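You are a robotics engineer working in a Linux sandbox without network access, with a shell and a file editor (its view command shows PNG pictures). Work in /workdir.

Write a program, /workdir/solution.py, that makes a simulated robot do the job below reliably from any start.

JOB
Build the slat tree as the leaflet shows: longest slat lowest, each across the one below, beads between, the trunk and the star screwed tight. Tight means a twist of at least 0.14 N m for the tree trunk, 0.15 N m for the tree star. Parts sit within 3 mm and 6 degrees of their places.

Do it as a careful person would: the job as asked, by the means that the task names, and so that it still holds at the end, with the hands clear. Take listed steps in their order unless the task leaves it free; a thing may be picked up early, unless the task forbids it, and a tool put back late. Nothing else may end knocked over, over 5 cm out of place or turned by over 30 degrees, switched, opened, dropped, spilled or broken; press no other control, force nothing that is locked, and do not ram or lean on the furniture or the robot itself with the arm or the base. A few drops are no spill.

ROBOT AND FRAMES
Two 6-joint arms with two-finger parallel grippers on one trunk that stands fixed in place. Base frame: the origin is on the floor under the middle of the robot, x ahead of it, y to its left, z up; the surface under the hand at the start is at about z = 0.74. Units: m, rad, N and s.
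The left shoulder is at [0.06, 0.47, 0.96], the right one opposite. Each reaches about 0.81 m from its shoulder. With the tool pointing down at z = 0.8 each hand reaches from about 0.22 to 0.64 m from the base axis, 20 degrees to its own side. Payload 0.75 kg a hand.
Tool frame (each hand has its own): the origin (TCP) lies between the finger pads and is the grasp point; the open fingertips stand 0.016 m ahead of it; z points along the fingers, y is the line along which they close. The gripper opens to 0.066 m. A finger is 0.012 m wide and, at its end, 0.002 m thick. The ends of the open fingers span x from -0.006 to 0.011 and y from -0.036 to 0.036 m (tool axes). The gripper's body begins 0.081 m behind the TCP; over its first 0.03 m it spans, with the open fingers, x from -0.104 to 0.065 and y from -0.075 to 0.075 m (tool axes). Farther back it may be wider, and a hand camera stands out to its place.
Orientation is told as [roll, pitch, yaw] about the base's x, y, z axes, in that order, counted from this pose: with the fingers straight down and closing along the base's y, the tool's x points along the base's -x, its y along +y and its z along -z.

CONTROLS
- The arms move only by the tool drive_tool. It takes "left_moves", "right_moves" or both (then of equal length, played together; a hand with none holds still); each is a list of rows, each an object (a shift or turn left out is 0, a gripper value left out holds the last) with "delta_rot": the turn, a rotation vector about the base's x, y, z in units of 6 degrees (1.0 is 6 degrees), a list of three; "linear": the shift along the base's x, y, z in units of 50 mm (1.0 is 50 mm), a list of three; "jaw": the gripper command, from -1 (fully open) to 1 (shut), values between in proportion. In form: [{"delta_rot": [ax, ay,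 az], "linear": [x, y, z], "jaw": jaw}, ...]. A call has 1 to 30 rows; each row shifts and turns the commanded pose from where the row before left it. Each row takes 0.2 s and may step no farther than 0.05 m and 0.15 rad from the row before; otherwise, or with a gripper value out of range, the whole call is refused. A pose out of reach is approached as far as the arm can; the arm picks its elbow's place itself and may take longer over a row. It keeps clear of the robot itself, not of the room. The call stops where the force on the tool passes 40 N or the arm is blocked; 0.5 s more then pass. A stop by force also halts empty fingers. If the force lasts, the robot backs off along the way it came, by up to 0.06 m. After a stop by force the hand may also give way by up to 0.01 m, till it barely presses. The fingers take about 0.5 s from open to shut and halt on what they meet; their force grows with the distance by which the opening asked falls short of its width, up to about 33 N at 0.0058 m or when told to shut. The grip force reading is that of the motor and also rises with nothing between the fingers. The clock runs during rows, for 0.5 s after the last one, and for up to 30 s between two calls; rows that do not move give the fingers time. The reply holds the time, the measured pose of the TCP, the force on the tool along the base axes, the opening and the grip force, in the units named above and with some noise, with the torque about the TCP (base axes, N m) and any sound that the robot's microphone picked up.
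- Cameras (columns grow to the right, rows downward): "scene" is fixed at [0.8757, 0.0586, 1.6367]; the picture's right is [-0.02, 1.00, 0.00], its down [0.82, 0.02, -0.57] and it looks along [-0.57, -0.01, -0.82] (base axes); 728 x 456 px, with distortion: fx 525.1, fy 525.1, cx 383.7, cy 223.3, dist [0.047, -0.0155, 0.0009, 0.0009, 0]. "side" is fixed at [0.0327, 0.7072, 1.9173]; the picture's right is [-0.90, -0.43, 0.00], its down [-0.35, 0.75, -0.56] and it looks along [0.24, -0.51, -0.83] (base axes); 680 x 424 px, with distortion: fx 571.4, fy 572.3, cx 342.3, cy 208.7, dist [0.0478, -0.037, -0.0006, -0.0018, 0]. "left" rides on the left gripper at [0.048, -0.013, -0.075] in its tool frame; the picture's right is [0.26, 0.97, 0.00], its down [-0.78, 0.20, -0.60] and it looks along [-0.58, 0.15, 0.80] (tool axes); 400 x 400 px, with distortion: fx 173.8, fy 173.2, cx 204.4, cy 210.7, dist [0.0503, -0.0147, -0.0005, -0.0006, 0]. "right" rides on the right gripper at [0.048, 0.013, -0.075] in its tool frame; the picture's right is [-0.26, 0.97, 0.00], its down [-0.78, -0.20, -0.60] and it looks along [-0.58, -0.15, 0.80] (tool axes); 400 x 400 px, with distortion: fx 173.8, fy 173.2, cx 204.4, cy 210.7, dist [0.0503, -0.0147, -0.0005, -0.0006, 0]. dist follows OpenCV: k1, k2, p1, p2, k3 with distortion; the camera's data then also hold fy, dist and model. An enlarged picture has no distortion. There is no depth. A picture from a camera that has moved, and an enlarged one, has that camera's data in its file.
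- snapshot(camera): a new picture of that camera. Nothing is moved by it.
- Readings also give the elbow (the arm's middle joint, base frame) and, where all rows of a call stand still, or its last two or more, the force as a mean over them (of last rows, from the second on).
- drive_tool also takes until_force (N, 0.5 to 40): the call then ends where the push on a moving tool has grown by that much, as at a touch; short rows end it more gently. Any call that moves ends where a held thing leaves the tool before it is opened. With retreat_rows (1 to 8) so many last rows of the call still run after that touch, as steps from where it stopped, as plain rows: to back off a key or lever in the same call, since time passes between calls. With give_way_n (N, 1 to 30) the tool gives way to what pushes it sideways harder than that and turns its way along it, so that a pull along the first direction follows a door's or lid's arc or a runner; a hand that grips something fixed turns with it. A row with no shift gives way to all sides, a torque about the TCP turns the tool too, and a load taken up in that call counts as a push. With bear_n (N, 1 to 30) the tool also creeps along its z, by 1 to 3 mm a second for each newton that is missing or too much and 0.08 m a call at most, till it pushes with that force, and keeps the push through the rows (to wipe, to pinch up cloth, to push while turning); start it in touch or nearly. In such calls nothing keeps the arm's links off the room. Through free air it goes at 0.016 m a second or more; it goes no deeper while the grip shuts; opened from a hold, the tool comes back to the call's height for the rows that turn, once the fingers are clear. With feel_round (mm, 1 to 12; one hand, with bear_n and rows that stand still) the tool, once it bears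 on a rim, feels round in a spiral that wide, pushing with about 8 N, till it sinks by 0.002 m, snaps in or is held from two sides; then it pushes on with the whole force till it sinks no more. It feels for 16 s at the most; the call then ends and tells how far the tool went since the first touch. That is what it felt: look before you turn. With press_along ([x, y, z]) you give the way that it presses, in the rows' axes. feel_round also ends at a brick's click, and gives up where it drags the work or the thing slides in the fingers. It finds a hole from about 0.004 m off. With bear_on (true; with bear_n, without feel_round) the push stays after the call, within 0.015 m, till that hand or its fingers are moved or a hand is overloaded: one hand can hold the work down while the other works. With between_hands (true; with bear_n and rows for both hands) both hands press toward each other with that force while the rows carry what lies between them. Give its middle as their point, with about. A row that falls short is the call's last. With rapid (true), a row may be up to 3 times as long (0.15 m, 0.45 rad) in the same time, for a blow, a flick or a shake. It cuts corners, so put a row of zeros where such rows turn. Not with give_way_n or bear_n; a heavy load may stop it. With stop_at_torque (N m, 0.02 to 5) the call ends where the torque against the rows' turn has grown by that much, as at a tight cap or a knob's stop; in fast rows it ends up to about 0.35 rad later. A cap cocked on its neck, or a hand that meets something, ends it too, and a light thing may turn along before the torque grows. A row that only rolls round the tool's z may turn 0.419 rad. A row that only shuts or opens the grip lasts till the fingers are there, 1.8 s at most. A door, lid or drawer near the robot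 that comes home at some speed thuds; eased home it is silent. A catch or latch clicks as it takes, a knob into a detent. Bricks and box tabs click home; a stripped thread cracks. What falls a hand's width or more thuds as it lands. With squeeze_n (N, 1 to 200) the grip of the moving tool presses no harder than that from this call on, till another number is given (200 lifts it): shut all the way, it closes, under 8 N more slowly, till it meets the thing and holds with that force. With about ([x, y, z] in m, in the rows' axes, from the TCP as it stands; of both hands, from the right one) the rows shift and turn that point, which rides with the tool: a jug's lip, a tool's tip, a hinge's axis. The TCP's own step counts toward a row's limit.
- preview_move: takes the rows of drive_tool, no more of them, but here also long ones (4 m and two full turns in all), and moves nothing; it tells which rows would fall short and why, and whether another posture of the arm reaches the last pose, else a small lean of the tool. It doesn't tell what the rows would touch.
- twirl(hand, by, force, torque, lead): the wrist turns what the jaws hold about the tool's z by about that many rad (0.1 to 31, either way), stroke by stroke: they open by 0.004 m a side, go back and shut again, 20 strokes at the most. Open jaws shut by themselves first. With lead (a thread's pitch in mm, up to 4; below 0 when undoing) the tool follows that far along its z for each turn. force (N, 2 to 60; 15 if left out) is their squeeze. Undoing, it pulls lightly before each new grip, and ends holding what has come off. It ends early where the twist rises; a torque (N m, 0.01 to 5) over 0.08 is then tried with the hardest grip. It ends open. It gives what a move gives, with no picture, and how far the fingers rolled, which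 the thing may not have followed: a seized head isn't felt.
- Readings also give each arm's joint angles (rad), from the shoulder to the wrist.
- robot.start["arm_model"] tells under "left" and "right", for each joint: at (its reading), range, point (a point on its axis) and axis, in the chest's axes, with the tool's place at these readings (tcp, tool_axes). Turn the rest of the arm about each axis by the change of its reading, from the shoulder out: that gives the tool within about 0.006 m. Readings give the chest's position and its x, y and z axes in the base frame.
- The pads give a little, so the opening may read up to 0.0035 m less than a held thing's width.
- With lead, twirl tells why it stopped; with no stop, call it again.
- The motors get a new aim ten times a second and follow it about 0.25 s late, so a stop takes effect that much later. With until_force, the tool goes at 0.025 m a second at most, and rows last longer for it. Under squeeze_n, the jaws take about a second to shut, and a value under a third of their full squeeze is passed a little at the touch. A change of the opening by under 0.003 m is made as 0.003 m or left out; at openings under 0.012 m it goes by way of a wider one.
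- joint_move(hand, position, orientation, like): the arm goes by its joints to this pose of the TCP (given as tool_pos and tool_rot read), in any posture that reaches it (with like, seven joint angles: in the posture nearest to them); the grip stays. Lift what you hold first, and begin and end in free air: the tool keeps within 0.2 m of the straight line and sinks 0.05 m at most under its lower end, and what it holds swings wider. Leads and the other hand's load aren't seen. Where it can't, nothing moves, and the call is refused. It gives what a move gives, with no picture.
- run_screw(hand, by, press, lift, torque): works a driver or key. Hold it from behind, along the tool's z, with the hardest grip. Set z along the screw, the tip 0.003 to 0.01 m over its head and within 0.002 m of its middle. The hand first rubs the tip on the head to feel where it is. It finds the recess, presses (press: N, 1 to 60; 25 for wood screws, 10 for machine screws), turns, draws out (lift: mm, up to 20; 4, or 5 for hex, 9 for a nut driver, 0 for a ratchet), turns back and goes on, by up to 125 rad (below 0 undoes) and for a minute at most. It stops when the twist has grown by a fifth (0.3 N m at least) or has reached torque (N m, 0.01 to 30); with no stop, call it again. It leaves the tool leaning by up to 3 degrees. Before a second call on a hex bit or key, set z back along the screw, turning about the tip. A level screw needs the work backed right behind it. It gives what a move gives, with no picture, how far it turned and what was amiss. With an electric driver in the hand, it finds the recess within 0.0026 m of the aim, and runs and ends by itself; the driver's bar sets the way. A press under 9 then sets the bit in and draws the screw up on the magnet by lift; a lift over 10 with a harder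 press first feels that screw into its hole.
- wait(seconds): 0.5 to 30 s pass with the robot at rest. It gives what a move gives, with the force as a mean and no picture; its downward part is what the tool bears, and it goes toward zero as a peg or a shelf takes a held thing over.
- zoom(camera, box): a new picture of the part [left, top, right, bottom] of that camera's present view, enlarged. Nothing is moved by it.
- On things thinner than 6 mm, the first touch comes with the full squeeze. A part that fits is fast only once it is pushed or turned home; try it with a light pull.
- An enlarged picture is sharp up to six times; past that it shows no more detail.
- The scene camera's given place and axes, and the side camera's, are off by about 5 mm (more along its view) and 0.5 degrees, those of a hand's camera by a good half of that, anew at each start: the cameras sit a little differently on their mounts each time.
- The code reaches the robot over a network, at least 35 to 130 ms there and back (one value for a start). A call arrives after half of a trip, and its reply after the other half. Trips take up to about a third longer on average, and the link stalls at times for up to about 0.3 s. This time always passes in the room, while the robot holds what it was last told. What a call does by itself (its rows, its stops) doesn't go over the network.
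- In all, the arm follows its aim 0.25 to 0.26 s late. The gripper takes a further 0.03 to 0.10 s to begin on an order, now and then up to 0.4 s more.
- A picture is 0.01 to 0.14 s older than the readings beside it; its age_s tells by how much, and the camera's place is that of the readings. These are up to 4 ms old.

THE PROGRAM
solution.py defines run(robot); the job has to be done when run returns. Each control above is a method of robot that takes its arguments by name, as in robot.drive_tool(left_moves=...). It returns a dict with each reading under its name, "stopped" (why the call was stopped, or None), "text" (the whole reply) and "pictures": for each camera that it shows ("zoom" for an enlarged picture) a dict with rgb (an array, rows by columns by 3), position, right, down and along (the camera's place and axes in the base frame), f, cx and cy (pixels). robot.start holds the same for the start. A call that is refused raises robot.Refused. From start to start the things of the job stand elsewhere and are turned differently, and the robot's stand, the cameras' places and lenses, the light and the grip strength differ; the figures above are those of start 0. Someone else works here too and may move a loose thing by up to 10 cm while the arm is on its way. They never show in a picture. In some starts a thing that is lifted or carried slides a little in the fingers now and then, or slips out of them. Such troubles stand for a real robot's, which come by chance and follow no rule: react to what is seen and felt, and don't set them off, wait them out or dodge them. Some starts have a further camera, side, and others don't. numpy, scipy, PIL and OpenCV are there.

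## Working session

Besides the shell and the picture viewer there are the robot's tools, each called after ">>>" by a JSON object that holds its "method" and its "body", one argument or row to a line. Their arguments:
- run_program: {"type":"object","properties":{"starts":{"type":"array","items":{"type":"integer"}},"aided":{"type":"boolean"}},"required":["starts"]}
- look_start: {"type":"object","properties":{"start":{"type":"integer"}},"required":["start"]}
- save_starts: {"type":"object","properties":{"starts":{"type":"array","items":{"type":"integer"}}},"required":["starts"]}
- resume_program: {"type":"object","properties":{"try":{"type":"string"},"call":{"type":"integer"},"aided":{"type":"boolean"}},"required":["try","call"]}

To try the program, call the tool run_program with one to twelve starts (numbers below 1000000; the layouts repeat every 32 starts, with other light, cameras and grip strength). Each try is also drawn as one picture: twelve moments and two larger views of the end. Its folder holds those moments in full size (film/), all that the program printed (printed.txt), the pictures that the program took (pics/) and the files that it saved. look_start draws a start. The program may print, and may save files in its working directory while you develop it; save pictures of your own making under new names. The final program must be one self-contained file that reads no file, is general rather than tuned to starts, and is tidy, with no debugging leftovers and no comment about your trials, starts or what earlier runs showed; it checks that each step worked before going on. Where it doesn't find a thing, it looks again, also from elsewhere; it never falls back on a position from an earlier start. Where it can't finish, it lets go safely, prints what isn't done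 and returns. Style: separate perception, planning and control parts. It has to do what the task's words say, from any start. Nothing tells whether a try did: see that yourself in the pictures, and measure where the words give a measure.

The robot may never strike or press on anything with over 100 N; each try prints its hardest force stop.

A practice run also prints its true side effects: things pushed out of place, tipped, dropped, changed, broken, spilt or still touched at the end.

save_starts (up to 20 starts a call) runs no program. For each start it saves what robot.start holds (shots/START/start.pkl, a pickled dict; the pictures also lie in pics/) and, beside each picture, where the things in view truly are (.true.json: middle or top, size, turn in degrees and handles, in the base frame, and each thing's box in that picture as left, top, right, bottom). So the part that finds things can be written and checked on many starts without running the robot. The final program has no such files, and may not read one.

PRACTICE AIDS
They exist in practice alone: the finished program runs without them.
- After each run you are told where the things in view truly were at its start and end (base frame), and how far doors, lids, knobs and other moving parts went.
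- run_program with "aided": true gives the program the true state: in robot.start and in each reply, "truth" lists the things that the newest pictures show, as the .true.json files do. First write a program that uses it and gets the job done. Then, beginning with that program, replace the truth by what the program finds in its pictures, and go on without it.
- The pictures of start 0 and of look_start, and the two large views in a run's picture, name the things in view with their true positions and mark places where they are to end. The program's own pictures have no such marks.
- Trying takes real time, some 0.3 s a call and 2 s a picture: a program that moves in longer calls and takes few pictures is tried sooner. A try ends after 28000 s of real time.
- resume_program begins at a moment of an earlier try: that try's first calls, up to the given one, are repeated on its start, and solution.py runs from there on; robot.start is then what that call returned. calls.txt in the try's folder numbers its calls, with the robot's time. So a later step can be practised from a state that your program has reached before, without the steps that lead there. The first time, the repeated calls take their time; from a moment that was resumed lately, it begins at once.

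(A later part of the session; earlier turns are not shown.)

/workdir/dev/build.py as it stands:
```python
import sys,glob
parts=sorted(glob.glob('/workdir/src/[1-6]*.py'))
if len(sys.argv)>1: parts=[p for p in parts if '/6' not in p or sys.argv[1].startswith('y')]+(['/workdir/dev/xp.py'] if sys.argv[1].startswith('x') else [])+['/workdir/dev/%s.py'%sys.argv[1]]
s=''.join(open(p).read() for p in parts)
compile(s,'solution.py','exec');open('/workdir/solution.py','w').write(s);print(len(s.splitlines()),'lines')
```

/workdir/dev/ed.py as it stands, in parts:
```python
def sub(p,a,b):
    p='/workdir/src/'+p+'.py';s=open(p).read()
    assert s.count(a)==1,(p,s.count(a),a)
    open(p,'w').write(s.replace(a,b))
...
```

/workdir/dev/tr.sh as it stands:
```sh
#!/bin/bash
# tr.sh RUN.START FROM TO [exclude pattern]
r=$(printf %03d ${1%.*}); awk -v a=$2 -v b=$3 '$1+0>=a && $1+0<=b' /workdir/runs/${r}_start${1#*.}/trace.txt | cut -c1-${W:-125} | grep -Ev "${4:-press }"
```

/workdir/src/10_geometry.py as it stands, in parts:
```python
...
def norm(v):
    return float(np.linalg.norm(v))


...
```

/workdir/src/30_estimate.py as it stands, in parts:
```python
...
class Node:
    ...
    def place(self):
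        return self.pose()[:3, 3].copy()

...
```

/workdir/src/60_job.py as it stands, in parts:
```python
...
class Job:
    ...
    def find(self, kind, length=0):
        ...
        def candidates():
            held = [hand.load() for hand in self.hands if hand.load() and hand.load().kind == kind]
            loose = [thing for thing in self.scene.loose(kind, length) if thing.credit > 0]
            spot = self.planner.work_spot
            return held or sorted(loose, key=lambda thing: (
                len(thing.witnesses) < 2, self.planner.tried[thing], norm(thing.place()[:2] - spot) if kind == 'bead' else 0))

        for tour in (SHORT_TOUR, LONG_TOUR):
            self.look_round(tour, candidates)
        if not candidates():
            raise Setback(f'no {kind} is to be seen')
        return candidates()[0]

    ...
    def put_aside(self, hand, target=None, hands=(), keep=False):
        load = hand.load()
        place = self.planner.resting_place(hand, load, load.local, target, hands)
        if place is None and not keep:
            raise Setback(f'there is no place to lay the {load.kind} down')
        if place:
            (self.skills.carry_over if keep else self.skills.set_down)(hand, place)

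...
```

```bash
cd /workdir; cat src/54_skills.py; cat src/50_control.py
```

```text
# ======================================================================================
# Control, 2: skills, each guided and checked by the cameras
# ======================================================================================

IN_HAND = np.r_[np.array([1.0, 0.5, 1.0]) * MM, np.array([0.7, 2.0, 0.7]) * DEG]
HOLDING_DOWN = 24 * MM, -0.3
SQUEEZES = {'bead': 14}     # N; out of a hard grip a round bead would shoot far
TIGHT = 0.25        # N m as read, which leaves room for the wrist's friction
AMPLE = 0.42        # N m as read at the trunk's collar, where the whole arm's friction adds to it


class Skills:
    def __init__(self, scene, planner):
        self.scene, self.world, self.planner = scene, scene.world, planner
        self.dazzled = False        # whether other cameras may overrule a hand's own about a loose thing

    def travel(self, hand, pose):
        hand.leave()
        if np.abs(hand.joints_for(pose) - hand.arm.read).max() > 0.03:
            stops = self.planner.route(hand, pose)
            if stops is None:
                raise Setback(f'the {hand.name} hand has no free way')
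            hand.swing(stops)

    def make_way(self, body, poses, point):
        """Sends the other hand out of the way of a body's poses, to where it sees the point; a loaded one only at need."""
        hand, other = body.hand, body.hand.other()
        if not other.way_out:
            hand.leave()
            rivals = np.vstack([body.balls(q) for q in [hand.arm.read] + [hand.joints_for(pose) for pose in poses]])
            if not other.load() or clearances(Body.of(other).balls(other.arm.read), rivals).min() < 30 * MM:
                self.travel(other, self.planner.standby(other, point, rivals))

    def sight(self, hand, thing, point, radius=30 * MM):
        """Makes sure that a thing is where it is thought to be, by the hand's own camera if that can see it."""
        view = self.scene.snapshot(hand.name)
        verdicts = [self.scene.measure([view], thing)[thing]]
        if radius or verdicts[0] < 1:
            verdicts.append(self.scene.measure([self.scene.close_up(hand.name, point(), radius or 50 * MM)], thing)[thing])
        for name in [hand.other().name] + self.scene.fixed:
            if max(verdicts) < 1 and (min(verdicts) == 0 or self.dazzled or thing.parent or len(self.world.family(thing)) > 1):
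                verdicts.append(self.scene.watch([name], point(), max(radius, 0.6 * thing.length, 60 * MM), thing)[thing])
        if max(verdicts) < 1:
            thing.credit = 0
            self.scene.take_stock(view)
            raise Setback(f'the {thing.kind} is not where it was')

    def approach(self, grasp):
        """Brings the open fingers round a thing."""
        hand, thing = grasp.hand, grasp.thing
        hand.leave()
        hand.grip(grasp.opening)
        self.travel(hand, grasp.pose(grasp.hover))
        self.sight(hand, thing, lambda: carry(grasp.pose(), (0, 0, PAD)), 30 * MM * (thing.kind in ('base', 'trunk') or thing.lying()))
        hand.way_out, hand.opening = [grasp.pose(grasp.hover)], grasp.opening
        hand.slide(grasp.pose(max(grasp.hover - 15 * MM, 20 * MM)), grasp.pose(20 * MM), step=6 * MM)
        self.sight(hand, thing, lambda: carry(grasp.pose(), (0, 0, PAD)), 0)
        for rise in (10 * MM, 4 * MM, 0):
            hand.sink(grasp.pose(rise))

    def pick(self, grasp):
        hand, thing = grasp.hand, grasp.thing
        self.approach(grasp)
        if not hand.holds(grasp.width, SQUEEZES.get(thing.kind, 200)):
            raise Setback(f'the fingers missed the {thing.kind}')
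        error = hand.miss(grasp.pose(), (0, 0, PAD)) @ hand.pose()[:3, :3] * (1, 0, 1)
        self.world.reset(thing, shifted(grasp.grip, error), hand.tool, IN_HAND)
        self.world.loosen(thing, np.array([0, 0, 0, 0.4, 0, 0.25]) * grasp.roll)      # the pads may hold it by its edges
        lifts = [shifted(hand.pose(), rise * MM * UP) for rise in (45, 30, 18)]
        space = Space(self.scene, Body.of(hand))
        lift = next((pose for pose in lifts if space.gaps(hand.joints_for(pose)).min() > 12 * MM), lifts[-1 if thing.kind == 'slat' else 0])
        hand.way_out = [lift]
        hand.leave()
        if hand.miss(lift, (0, 0, PAD))[2] > 15 * MM:       # the arm sags under the stone
            hand.slide(lift)
        self.check_load(hand)

    def check_load(self, hand):
        """Looks how a lifted part sits in the fingers, and lifts it by as much as it has slid down."""
        load = hand.load()
        height = load.place()[2]
        if load.kind == 'trunk':
            self.scene.trace_rod([hand.other().name] + self.scene.fixed, load)
        self.sight(hand, load, load.place, max(25 * MM, load.length / 4, HOLDS[load.kind][3] / 2))
        if load.place()[2] < height - 7 * MM:
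            hand.slide(shifted(hand.pose(), (height - load.place()[2] + 5 * MM) * UP))

    def draw(self, rake):
        hand, thing = rake.hand, rake.thing
        self.approach(rake)
        for _ in range(5):
            if hand.miss(rake.pose(), (0, 0, FINGERTIP))[2] < 6 * MM:       # else it has slid off
                hand.bear(6 * MM)
            hand.press(Rake.WAY / 5)
        thing.local = shifted(thing.local, Rake.WAY)
        self.world.loosen(thing, spread(8, 8))
        hand.way_out = [shifted(hand.pose(), 45 * MM * UP)]
        hand.leave()

    def carry_over(self, hand, target, aside=np.zeros(3)):
        """Brings a load over a target. Gives the tool's pose for each height, and the depth to be had."""
        load = hand.load()
        _, yaw, depth = self.planner.lowering(hand, load, load.local, target, hand.arm.read)
        if yaw is None:
            raise Setback(f'the {load.kind} cannot be brought down as it is held')

        def goal(rise):
            return target.pose(yaw, rise) @ inverse(load.local)

        pose = shifted(goal(HOVER), goal(0)[:3, :3] @ aside * (1, 1, 0))
        if Space(self.scene, Body.of(hand)).cost([goal(HOVER), pose]) == np.inf:
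            pose = goal(HOVER)
        self.make_way(Body.of(hand), [pose, goal(0), goal(-depth)], target.point())
        self.travel(hand, pose)
        self.world.loosen(load, SLID / 6)
        hand.way_out, hand.opening = [goal(HOVER)], np.clip(hand.gap + 15 * MM, HOLDS[load.kind][0], FULL_GAP)
        return goal, depth

    def set_down(self, hand, target):
        load = hand.load()
        for view in filter(None, self.scene.close_ups(self.scene.fixed, target.point(), 0.14)):
            self.scene.take_stock(view)
        goal, _ = self.carry_over(hand, target)
        self.scene.measure([self.scene.snapshot(hand.name)])
        hand.slide(goal(18 * MM), step=6 * MM)
        if load.kind in ('trunk', 'star'):      # these topple unless they are truly upright
            self.scene.watch(self.scene.cameras, load.above(HOLDS[load.kind][3] / 2), 0.6 * HOLDS[load.kind][3])
            hand.slide(goal(12 * MM))
        for rise in (8 * MM, 2 * MM):
            hand.sink(goal(rise), load.local[:3, 3])
        if target.sunk(load) < -9 * MM:
            raise Setback(f'something lies under the {load.kind}')
        hand.press((target.sunk(load) - 3 * MM) * UP)
        self.world.reset(load, resting(load.place(), heading(load.pose())), None, spread(2, 3, 0.1, 0.05))
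        hand.grip(hand.opening)
        hand.way_out = [shifted(hand.pose(), (HOLDS[load.kind][3] - HOLDS[load.kind][2] + HOVER) * UP)]
        hand.leave()
        self.sight(hand, load, load.place, 0)

    def line_up(self, hand, goal, target, base):
        """Comes down to just over a pin while all cameras compare it with the load's hole."""
        load, other = hand.load(), hand.other().name
        hand.slide(goal(HOVER), goal(20 * MM), step=6 * MM)
        hand.sink(goal(13 * MM), load.local[:3, 3])
        views = self.scene.close_ups([other] + self.scene.fixed, load.place(), max(0.55 * load.length, 30 * MM))
        if self.scene.measure(views + [self.scene.close_up(hand.name, target.point() + 13 * MM * UP, 30 * MM)], base)[load] < 1:
            self.sight(hand, load, load.place, 0)
        hand.sink(goal(8 * MM), load.local[:3, 3])
        self.scene.watch([other], target.point() + 8 * MM * UP, 30 * MM)
        hand.sink(goal(4 * MM), load.local[:3, 3])
        for rise in (3.5 * MM, 3 * MM, 2 * MM):
            if norm(hand.miss(goal(0), load.local[:3, 3])[:2]) > 0.7 * MM:
                hand.nudge(hand.miss(goal(rise), load.local[:3, 3]))
        return norm(hand.miss(goal(0), load.local[:3, 3])[:2]) < 1.3 * MM

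    def enter(self, hand, goal, target, base, entry):
        """Presses a load gently on its pin, and tells whether it is seen to be over it by the entry.

        It looks before it presses harder, as a pin that has missed the hole would push the load out of the fingers.
        """
        load = hand.load()
        for push in (5.5 * MM, 11 * MM):
            for _ in range(8):
                if target.sunk(load) < entry + 2 * MM and hand.lag[2] > -push:
                    astray = hand.miss(goal(0), load.local[:3, 3]) * (1, 1, 0) * (target.sunk(load) < entry and norm(hand.lag[:2]) < 2.5 * MM)
                    hand.press(astray - max(0.5 * MM, 3.5 * MM - 1.5 * norm(astray)) * UP)
            self.world.loosen(load, SLID / 3)
            self.world.loosen(base, spread(0.5))
            if self.scene.watch([hand.name, hand.other().name], target.point(), max(0.45 * load.length, 30 * MM), base)[load] < 1:
                self.sight(hand, load, load.place, 0)
            offset = norm((load.place() - target.point())[:2])
            if target.sunk(load) > entry or offset > 3 * MM:
                break
        return target.sunk(load) > entry and offset < 4 * MM

    def thread(self, hand, target, pin, entry):
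        """Lowers a load's hole over a pin, by the entry at least, and on as far as the hand has room."""
        load, base = hand.load(), pin.root()
        goal, depth = self.carry_over(hand, target, np.array([-15, 22 * hand.side, 0]) * MM)
        self.world.loosen(base, spread(0.5))
        if load.kind == 'trunk':
            self.world.loosen(load, SLID / 2)
            self.check_load(hand)
        self.sight(hand, pin, lambda: (target.point() + load.place()) / 2, 45 * MM)
        doubt = self.world.doubt(load, pin, target.point())
        for offset in np.array([0, 0, 0, 2.5, -2.5]) * MM:
            target.offset = offset * doubt
            if self.line_up(hand, goal, target, base) and self.enter(hand, goal, target, base, entry):
                break
            hand.ease()
            if strain(hand.joints_for(goal(0))) == np.inf:
                raise Setback(f'the {load.kind} has slid so that its pin is out of reach')
        else:
            raise Setback(f'the {load.kind} does not go over its pin')
        while target.screwed and hand.lag[2] > -8 * MM and target.sunk(load) < 14 * MM:
            hand.press(-3 * MM * UP)
        while target.sunk(load) < depth - 3 * MM:
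            before = target.sunk(load)
            hand.press(hand.miss(goal(-min(depth - 1 * MM, before + 20 * MM)), load.local[:3, 3]))
            if target.sunk(load) < before + 3 * MM:
                break

    def hold_down(self, hand, base, yaw, lean):
        """Presses the base on the table so that it cannot turn."""
        self.make_way(Body(hand, PRESS_GAP), press_approach(base, yaw, lean), base.place())
        hand.leave()
        hand.grip(PRESS_GAP)
        self.travel(hand, press_approach(base, yaw, lean)[0])
        self.sight(hand, base, lambda: base.above(STUD_TOP))
        poses = press_approach(base, yaw, lean)
        hand.way_out, hand.opening = poses[1::-1], 0
        hand.slide(poses[1])
        for pose in poses[2:]:
            hand.sink(pose)
        hand.bear(*HOLDING_DOWN)
        self.world.loosen(base, spread(1))
        self.world.loosen(hand.tool, spread(1, 0.3, 1, 0.3))
        self.sight(hand, base, lambda: base.above(STUD_TOP))
        self.check_hold(hand, base)

    @staticmethod
    def check_hold(hand, base):
        tips = carry(hand.pose(), PRESSING_TIPS) - base.above(BASE_HEIGHT)
        if abs(tips[2]) > 6 * MM or not 18 * MM < norm(tips[:2]) < 42 * MM:
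            raise Setback('the fingertips are not on the base')

    @staticmethod
    def spin(hand, end):
        """Turns the trunk clockwise by its rod, up to a reading of the wrist. Tells whether it resisted.

        The thin rod then rolls out of the pads, as it would under a push.
        """
        hand.ease(0.8)
        start = hand.arm.read[5]
        for reading in np.linspace(start, end, 5)[1:]:
            if hand.roll(reading - hand.arm.read[5], 0.11, stop_at_torque=0.2) or hand.gap < 0.5 * ROD_RADIUS:
                return True
        return False

    @staticmethod
    def stroke(hand, star, end):
        """Presses on the star and turns it clockwise, up to a reading of the wrist. Tells whether it came tight."""
        before, tight = hand.arm.read[5], False
        for _ in range(4):
            if tight or hand.arm.read[5] > end - 0.15:
                break
            hand.bear(10 * MM)
            if hand.roll(end - hand.arm.read[5], 0.11, stop_at_torque=0.2) or hand.twist > 0.13:
                hand.other().bear(*HOLDING_DOWN)
                hand.bear(10 * MM)
                tight = any(hand.roll(0.04) or hand.twist >= TIGHT for _ in range(8))
        hand.ease()
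        star.local = star.local @ frame(axes=turn_z(before - hand.arm.read[5]))
        return tight

    @staticmethod
    def swivel(hand, star, yaw):
        """Turns the star along a heading, rather back than on, so that it doesn't come tight."""
        before = hand.arm.read[5]
        back = np.clip(before + 2.9, 0, 2.2)
        hand.roll((heading(star.pose()) - yaw + back) % np.pi - back, 0.11, stop_at_torque=0.2)
        star.local = star.local @ frame(axes=turn_z(before - hand.arm.read[5]))

    def regrip(self, grasp, base, period):
        """Opens, winds the wrist back and shuts on the same part again.

        The hand doesn't follow small shifts of the part: staying put draws it back, following would walk the base away.
        """
        hand, part = grasp.hand, grasp.thing
        hand.grip(grasp.opening)
        self.world.loosen(base, spread(1.5, 3))
        self.world.loosen(part, spread(0.1, 3, 0.8, 0.3))
        self.scene.measure([self.scene.snapshot(hand.name)], base)
        if hand.arm.read[5] - period > -3:
            hand.roll(-period)
        self.sight(hand, part, part.place, 0)
        miss = part.above(carry(grasp.local, (0, 0, PAD))[2]) - carry(hand.pose(), (0, 0, PAD))
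        miss[:2] *= max(0.0, 1 - 2.5 * MM / (norm(miss[:2]) + 1e-9))
        if norm(miss[:2]) > 0.7 * MM or abs(miss[2]) > 3 * MM:
            hand.nudge(miss)
        if not hand.holds(grasp.width):
            raise Setback(f'the fingers missed the {part.kind}')

    def wrench(self, hand, base, yaw, lean, sweep):
        """One stroke on the trunk's collar, taken from the side. Gives the mean of the greatest twists."""
        hand.leave()
        hand.grip(42 * MM)
        self.travel(hand, collar_pose(base, yaw, lean, 0.07))
        self.sight(hand, base, lambda: base.above(BASE_HEIGHT + 20 * MM), 40 * MM)
        hand.way_out, hand.opening = [collar_pose(base, yaw, lean, 0.07)], 44 * MM
        hand.slide(collar_pose(base, yaw, lean, 0.022))
        hand.slide(collar_pose(base, yaw, lean), step=5 * MM)
        if not hand.holds(2 * COLLAR_RADIUS):
            raise Setback("the fingers missed the trunk's collar")
        twists = []
        for k in range(1, int(round(sweep / (6 * DEG))) + 1):
            hand.drive([{'delta_rot': [0, 0, -0.25]}] * 4 + [STILL] * 2)
            hand.way_out = [collar_pose(base, yaw - k * 6 * DEG, lean, 0.07)]
            twists.append(hand.twist)
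            if hand.twist > AMPLE:
                break
        hand.leave()
        self.world.loosen(base, spread(2))
        return float(np.mean(sorted(twists)[-3:]))


# ======================================================================================
# Control, 1: one arm
# ======================================================================================


class Setback(Exception):
    """Something didn't go as planned. The job looks again and repeats the step."""


def line(start, end, step):
    """Poses on the straight way between two, without the first, at most a step apart."""
    shift, rotation = end[:3, 3] - start[:3, 3], turn_vector(end[:3, :3] @ start[:3, :3].T)
    count = int(max(1, np.ceil(norm(shift) / step), np.ceil(norm(rotation) / (4 * step))))
    return [frame(start[:3, 3] + k / count * shift, turn(k / count * rotation) @ start[:3, :3]) for k in range(1, count + 1)]


def row(start, end):
    return {'linear': ((end[:3, 3] - start[:3, 3]) / (50 * MM)).tolist(),
            'delta_rot': (turn_vector(end[:3, :3] @ start[:3, :3].T) / (6 * DEG)).tolist()}


STILL = {'linear': [0.0, 0.0, 0.0]}


class Hand(HandModel):
    """Moves one arm. A joint that turns back is first led across the dead band of its friction."""

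    SAG = np.array([0, -15, -10, 0, 4, 0]) / 1000
    DRAG = np.array([2.2, 12, 9, 3.5, 5, 2]) / 1000

    def __init__(self, robot, world, name):
        super().__init__(world, name, robot.start)
        self.robot, self.sense = robot, np.zeros(6)
        self.aim = POINTING_DOWN        # the commanded axes
        self.lag = np.zeros(3)          # how far the command lies beyond what the tool presses on
        self.way_out, self.opening = [], FULL_GAP
        self.twist = self.push = 0.0

    def drive(self, rows, **options):
        """Plays rows. With a stop on torque, tells whether they ended there or twisted a part out of the fingers."""
        for first in range(0, len(rows), 30):
            part = rows[first:first + 30]
            reply = self.robot.drive_tool(**{self.name + '_moves': part}, **options)
            for hand in self.world.hands:
                hand.take_reply(reply)
            self.twist, self.push = float(reply[self.name + '_ft_torque'][2]), float(reply[self.name + '_contact_force'][2])
            for step in part:
                self.aim = turn(6 * DEG * np.array(step.get('delta_rot', (0, 0, 0)))) @ self.aim
            for hand in self.world.hands if reply['stopped'] else ():       # a stop drops both hands' commands
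                hand.sense, hand.aim, hand.lag = np.zeros(6), hand.reading[:3, :3], np.zeros(3)
            for hand in self.world.hands:
                load = hand.load()
                if load and hand.gap < 0.4 * HOLDS[load.kind][1]:
                    self.world.forget(load)
                    raise Setback(f'the {load.kind} slipped out of the {hand.name} hand')
            if reply['stopped'] and 'stop_at_torque' in options and ('torque' in reply['stopped'] or self.gap < 2 * MM):
                return True
            if reply['stopped']:
                raise Setback(f'the {self.name} hand was stopped: {reply["stopped"]}')
        return False

    def command(self, q=None):
        """The pose that has to be commanded for the joints to rest at some readings, or where they are."""
        return self.chain.pose((self.arm.read if q is None else q) + self.SAG + self.DRAG * self.sense)

    def follow(self, path):
        """Takes the joints through a list of readings."""
        rows, last, command = [], self.arm.read, self.command()
        for q in path:
            self.sense, last = np.clip(self.sense + (q - last) / 0.0005, -1, 1), q
            for pose in line(command, self.command(q), 0.036):
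                rows.append(row(command, pose))
                command = pose
        self.drive(rows + [STILL] * 2)

    def slide(self, *poses, step=10 * MM):
        ends = (self.pose(),) + poses
        self.follow([self.joints_for(pose) for a, b in zip(ends, poses) for pose in line(a, b, step)])

    def swing(self, stops):
        path = []
        for a, b in zip([self.arm.read] + stops, stops):
            count = int(np.ceil(np.abs((b - a) / [0.08, 0.08, 0.08, 0.12, 0.12, 0.12]).max())) + 2
            path += [a + (b - a) * (1 - np.cos(k / count * np.pi)) / 2 for k in range(1, count + 1)]
        self.follow(path)

    def nudge(self, shift, step=2.5 * MM):
        """A short straight shift. Only the waist is led, since the other joints keep their sense."""
        across = level(self.arm.read[0] + np.pi / 2)
        sideways, lead = shift @ across, np.zeros(3)
        if abs(sideways) < 0.3 * MM:
            shift = shift - sideways * across
        else:
            lead = (np.sign(sideways) - self.sense[0]) * self.DRAG[0] * self.distance(self.tool.place()) * across
            self.sense[0] = np.sign(sideways)
        count, before = int(np.ceil(norm(shift) / step + 1e-6)), self.arm.read
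        self.drive([row(np.eye(4), frame(shift / count + (k == 0) * lead)) for k in range(count)] + [STILL] * 2)
        moved = self.arm.read - before
        self.sense[1:] = np.where(np.abs(moved) > 0.004, np.sign(moved), self.sense)[1:]

    def miss(self, pose, point):
        """How far a point that rides with the tool is from where a pose of the tool would have it."""
        return carry(pose, point) - carry(self.pose(), point)

    def sink(self, pose, point=(0, 0, PAD)):
        """Nudges down to a pose, again where friction holds the arm short of its height, but not against a stop."""
        for _ in range(3):
            if self.push < 16:
                self.nudge(self.miss(pose, point))
            if self.miss(pose, point)[2] > -1.5 * MM:
                break

    def press(self, shift):
        """Moves the command on against what the tool may touch; the soft joints make that a push."""
        before = self.tool.place()
        self.lag = self.lag + shift
        self.nudge(shift)
        self.lag = self.lag - (self.tool.place() - before)

    def bear(self, depth, slope=0.0):
        """Presses down, and by the slope forward, till the command is about so far below the tool."""
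        way = slope * unit(self.pose()[:3, 2] * (1, 1, 0)) - UP
        for _ in range(3):
            if depth + self.lag[2] > 3 * MM:
                self.press(min(depth + self.lag[2], 12 * MM) * way)

    def ease(self, share=1.0):
        """Takes a push back. Some of it is the joints' friction, so taking all of it may lift the tool."""
        lag, self.lag = share * self.lag, np.zeros(3)
        if norm(lag) > 2 * MM:
            self.nudge(-lag, 5 * MM)

    def grip(self, gap, **options):
        self.drive([{'jaw': float(np.clip(1 - 2 * gap / FULL_GAP, -1, 1))}], **options)

    def holds(self, width, squeeze=200):
        """Shuts the fingers and tells whether they met something of that width."""
        self.grip(0, squeeze_n=squeeze)
        return max(width - 5 * MM, 0.4 * width) < self.gap < width + 2.5 * MM

    def roll(self, angle, step=0.4, **options):
        """Turns the last joint alone; positive is clockwise as the hand sees it."""
        if norm(turn_vector(self.aim @ self.reading[:3, :3].T)) > 5 * DEG:
            self.aim = self.command()[:3, :3]
        count, before = int(np.ceil(abs(angle) / step)), self.arm.read[5]
        stopped = self.drive([{'delta_rot': (self.aim[:, 2] * angle / count / (6 * DEG)).tolist()}] * count + [STILL], **options)
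        self.way_out = [pose @ frame(axes=turn_z(self.arm.read[5] - before)) for pose in self.way_out]
        return stopped

    def leave(self):
        """Lets go of all but a load, and backs out into free air by the way noted on coming in."""
        self.ease()
        if self.way_out:
            if not self.load() and self.gap < self.opening - 3 * MM:
                self.grip(self.opening)
            way, self.way_out = self.way_out, []
            self.slide(*way)
```

```bash
cd /workdir; cat > dev/e.py <<'EOF'
from ed import *
sub('60_job.py', '''            return held or sorted(loose, key=lambda thing: (
                len(thing.witnesses) < 2, self.planner.tried[thing], norm(thing.place()[:2] - spot) if kind == 'bead' else 0))

''', '''            return held or sorted(loose, key=lambda thing: (
                len(thing.witnesses) < 2, self.planner.tried[thing], norm(thing.place()[:2] - spot) if kind == 'bead' else 0))

        for hand in self.hands:     # any other load is laid down, save the trunk, which can wait for the base
            load = hand.load()
            if load and load.kind != 'trunk' and (load.kind, load.length) != (kind, length):
                self.put_aside(hand)
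''')
EOF
cat dev/ed.py; cd dev && python e.py; cd ..; grep -n "any other load" -A6 src/60_job.py; ls runs | grep 055_start309; ls runs/055_start309 | head -40; cat runs/055_start309/printed.txt | head -30; grep -n "length" src/30_estimate.py | head
```

```text
def sub(p,a,b):
    p='/workdir/src/'+p+'.py';s=open(p).read()
    assert s.count(a)==1,(p,s.count(a),a)
    open(p,'w').write(s.replace(a,b))
def between(p,a,b,new):
    p='/workdir/src/'+p+'.py';s=open(p).read();i=s.index(a);j=s.index(b,i) if b else len(s);open(p,'w').write(s[:i]+new+s[j:])
055_start309
calls.txt
film
film.png
log_00.pkl
log_01.pkl
log_02.pkl
log_03.pkl
log_04.pkl
log_05.pkl
log_06.pkl
log_07.pkl
log_08.pkl
log_09.pkl
log_10.pkl
log_11.pkl
log_12.pkl
log_13.pkl
log_14.pkl
log_15.pkl
printed.txt
solution.py
start.pkl
state_0000.pkl
state_0028.pkl
state_0068.pkl
state_0078.pkl
state_0109.pkl
state_0119.pkl
state_0143.pkl
state_0207.pkl
state_0302.pkl
state_0346.pkl
state_0388.pkl
state_0435.pkl
state_0453.pkl
state_0496.pkl
state_0516.pkl
state_0559.pkl
state_0608.pkl
state_0651.pkl
To set the base within reach: the bead cannot be brought down as it is held
To put the trunk on the base: the trunk was out of reach
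To put the trunk on the base: the trunk was out of reach
The tree is built.
calls 963 sim 1524 real 2149 cpu 165 MB 210
81:    def __init__(self, kind, shape, columns, local, parent=None, length=0.0):
84:        self.reshape(shape, length)
88:    def reshape(self, shape, length):
89:        self.shape, self.length = shape, length
110:        return carry_balls(self.pose(), balls_of(self.kind, self.length))
274:    lengths = np.linalg.norm(sides, axis=1) + 1e-9
275:    ends = np.r_[0, np.cumsum(lengths)]
278:    share = (along - ends[k]) / lengths[k]
281:    normals = np.c_[sides[k, 1], -sides[k, 0]] / lengths[k, None]Traceback (most recent call last):
  File "/workdir/dev/e.py", line 2, in <module>
    sub('60_job.py', '''            return held or sorted(loose, key=lambda thing: (
    ~~~^^^^^^^^^^^^^^^^^^^^^^^^^^^^^^^^^^^^^^^^^^^^^^^^^^^^^^^^^^^^^^^^^^^^^^^^^^^^^
                    len(thing.witnesses) < 2, self.planner.tried[thing], norm(thing.place()[:2] - spot) if kind == 'bead' else 0))
                    ^^^^^^^^^^^^^^^^^^^^^^^^^^^^^^^^^^^^^^^^^^^^^^^^^^^^^^^^^^^^^^^^^^^^^^^^^^^^^^^^^^^^^^^^^^^^^^^^^^^^^^^^^^^^^^
    ...<7 lines>...
                    self.put_aside(hand)
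                    ^^^^^^^^^^^^^^^^^^^^
    ''')
    ^^^^
  File "/workdir/dev/ed.py", line 2, in sub
    p='/workdir/src/'+p+'.py';s=open(p).read()
                                ~~~~^^^
FileNotFoundError: [Errno 2] No such file or directory: '/workdir/src/60_job.py.py'
```

```bash
cd /workdir/dev; sed -i "s/'60_job.py'/'60_job'/" e.py; python e.py; cd ..; grep -n "any other load" -A6 src/60_job.py; echo "RESUME=('55.309',68)
STOP='screw the trunk tight'" > dev/opt.py; python dev/build.py y1; bash dev/tr.sh 55.309 60 125 | head -60
```

```text
208:        for hand in self.hands:     # any other load is laid down, save the trunk, which can wait for the base
209-            load = hand.load()
210-            if load and load.kind != 'trunk' and (load.kind, load.length) != (kind, length):
211-                self.put_aside(hand)
212-        for tour in (SHORT_TOUR, LONG_TOUR):
213-            self.look_round(tour, candidates)
214-        if not candidates():
2949 lines
  63   118    holds (True, 0.0189)
  65   120    . ri 0.2mm 0.0deg BA5 be9 be9 ho7 tr9 0.7s
  66   120    . riz 0.0mm 0.0deg be9 0.1s
  66   120    = ('gap 18.9', 'in hand', '[-2.7  0.4 -0.3]', '[ 0.1 -0.4 -0. ]')
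  66   120   put_aside right
  66   120    set_down right
  68   120     . scz 0.5mm 0.0deg BA1 sl9 sl9 be9 be9 be9 be9 be6 ho7 sl9 tr8 0.7s
  68   120     . siz 2.2mm 0.3deg BA2 sl9 sl9 be9 be9 be7 BE5 BE1 sl9 ba8 0.9s
  68   120     SETBACK the bead cannot be brought down as it is held
  68   120  recover 1
  68   120   put_aside right
  70   132   look_again
  74   137    . sc 0.1mm 0.0deg sl9 sl9 sl9 sl7 be9 be9 be9 ho9 sl9? sl9 tr7 ba8 0.3s
  74   137    . si 2.2mm 0.1deg sl9 sl9 sl9 sl9 be9 be9 be9 be9 ho9 sl9 sl9 tr9 st8 ba9 0.4s
  75   137    . scz 0.3mm 0.0deg sl9 sl9 sl9 sl9 be9 be9 be9 be7 ho9 sl9 TR5 ba8 0.6s
  76   137    . scz 0.7mm 0.0deg sl9 sl9 sl9 sl9 be9 be9 sl9 sl9 ba8 0.3s
  77   137    . scz 0.3mm 0.0deg sl9 sl9 sl9 sl9 be9 be9 be9 be6 ho9 sl9 tr6 ba8 0.3s
  78   137    . scz 0.6mm 0.0deg sl9 sl9 sl9 sl9 sl9 sl9 ba8 0.3s
  78   137    = slat90(3,4) slat65(3,4) slat190(3,3) slat115(3,3) bead(3,4) bead(3,4) bead(3,4) bead(3,4) bead(3,3) holder(3,
  78   137  place_base
  79   145   pick G(left base lean35 off0 c0.31)
  82   152    . le 2.0mm 0.5deg BE5 be9 be9 ho9 tr9 st9 ba8 0.5s
  83   152    . lez 0.3mm 0.1deg be9 ho9 BA3 0.3s
  83   152      again le BA5(37)
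  85   154    . le 0.4mm 0.1deg BE0 be9 be9 ho9 tr9 st9 ba9 0.5s
  91   163    holds (True, 0.007)
  94   167    . le 0.4mm 0.1deg be9 be9 HO2 ba8 0.4s
  95   167    . lez 0.0mm 0.0deg BA5 0.2s
  95   167      again le BA5(23)
  95   167      again le BA5(19)
  95   167      again le BA3(-47)
  95   167    = ('gap 7.0', 'in hand', '[2.2 0.1 0.8]', '[-0.2 -1.2  0.1]')
  95   167   set_down left
  97   167    . scz 0.4mm 0.0deg sl9 sl9 sl9 sl9 be9 be9 be9 be9 ho9 sl9 tr7 ba9 0.4s
  97   167    . siz 1.4mm 0.0deg sl9 sl9 sl9 sl9? ba9 0.3s
  99   172    . le 1.6mm 0.4deg be9 be9 ho9 ba8 0.4s
 109   186    . le 0.2mm 0.2deg be9 be9 be9 be9 be9 ho9 ba9 0.2s
 109   186  set_trunk
 109   186   SETBACK the trunk was out of reach
 109   186  recover 1
 109   186   put_aside right
 111   193   look_again
 113   198    inspect_top
 115   198    . sc 0.2mm 0.0deg sl9 sl9 sl9 sl9 be9 be9 be9 be9 sl9? sl9 tr9 ba9 0.3s
 115   198    . si 0.4mm 0.0deg sl9 sl9 sl9 sl9 be9 be9 be9 be9 ho9 sl9 sl9 tr9 ba9 0.3s
 116   198    . scz 0.1mm 0.0deg sl9 sl9 sl9 sl9 be9 be9 be9 BE5 sl9 tr9 ba9 0.7s
 117   198    . scz 0.3mm 0.0deg sl9 sl9 sl9 sl9 be9 be9 sl9? sl9 ba9 0.3s
 118   198    . scz 0.1mm 0.0deg sl9 sl9 sl9 sl9 be9 be9 be9 BE5 sl9 tr9 ba9 0.7s
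 119   198    . scz 0.4mm 0.0deg sl9 sl9 sl9 sl9 sl9? sl9 ba9 0.3s
 119   198    = slat90(3,4) slat65(3,4) slat190(3,3) slat115(3,3) bead(3,4) bead(3,4) bead(3,4) bead(3,4) bead(2,3) holder(3,
 119   198  set_trunk
 119   198   SETBACK the trunk was out of reach
 119   198  recover 2
 119   198   put_aside right
 119   198    set_down right
 121   198     . scz 0.1mm 0.0deg be9 be9 be9 BE1 ba9 0.5s
 121   198     . siz 1.2mm 0.1deg be9 be9 be9 be9 be9 ho9 tr9 st6 ba9 BE0 0.5s
 123   209     . ri 0.5mm 0.0deg be8 be9 be9 be9 ho9 tr8 0.2s
```

```bash
cd /workdir; echo "RESUME=('55.309',78)
STOP='screw the trunk tight'" > dev/opt.py; python dev/build.py y1
```

```text
2949 lines
```

>>> {"method": "resume_program", "body": {
  "try": "055_start309",
  "call": 78,
  "aided": true
}}

```text
start 309: the program ran to its end; ended at 280 s after 100 calls; force stops 0; side effects: wj tree base is still touched; wj trunk is still touched; picture: runs/056_start309/film.png
truly, at the start (base frame, m): cast stone base middle [0.417, -0.035, 0.758], turned 29.0 degrees; tree slat middle [0.358, 0.198, 0.745], turned -89.0 degrees; barrel bead middle [0.325, -0.047, 0.747], turned 171.0 degrees; tree slat middle [0.532, 0.142, 0.745], turned -90.0 degrees; barrel bead middle [0.406, -0.135, 0.747], turned -167.0 degrees; tree slat middle [0.255, 0.249, 0.745], turned -99.0 degrees; barrel bead middle [0.342, -0.171, 0.747], turned 155.0 degrees; tree slat middle [0.475, 0.234, 0.745], turned -80.0 degrees; barrel bead middle [0.284, -0.191, 0.747], turned -162.0 degrees; tree slat middle [0.298, 0.086, 0.745], turned -106.0 degrees; barrel bead middle [0.349, -0.271, 0.747], turned -176.0 degrees; tree slat middle [0.442, 0.083, 0.745], turned -90.0 degrees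; tree trunk middle [0.442, -0.221, 0.838], turned -150.0 degrees; tree star middle [0.482, -0.291, 0.781], turned -60.0 degrees; trunk holder middle [0.462, -0.256, 0.748], turned -60.0 degrees; ring quarter middle [0.381, -0.435, 0.749], turned -88.0 degrees
truly, at the end (base frame, m): cast stone base middle [0.334, -0.042, 0.758], turned 46.0 degrees; tree slat middle [0.358, 0.198, 0.745], turned -89.0 degrees; barrel bead middle [0.465, -0.144, 0.747], turned 143.0 degrees; tree slat middle [0.532, 0.142, 0.745], turned -90.0 degrees; barrel bead middle [0.366, -0.222, 0.747], turned -142.0 degrees; tree slat middle [0.255, 0.249, 0.745], turned -99.0 degrees; barrel bead middle [0.342, -0.171, 0.747], turned 155.0 degrees; tree slat middle [0.475, 0.234, 0.745], turned -80.0 degrees; barrel bead middle [0.284, -0.191, 0.747], turned -162.0 degrees; tree slat middle [0.298, 0.086, 0.745], turned -106.0 degrees; barrel bead middle [0.349, -0.271, 0.747], turned -176.0 degrees; tree slat middle [0.442, 0.083, 0.745], turned -90.0 degrees; tree trunk middle [0.334, -0.042, 0.862], turned 112.0 degrees; tree star middle [0.482, -0.291, 0.781], turned -60.0 degrees; trunk holder middle [0.462, -0.256, 0.748], turned -60.0 degrees; leaflet middle [0.686, 0.013, 0.873], turned -96.0 degrees
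halted
calls 178 sim 280 real 135 cpu 16 MB 162
```

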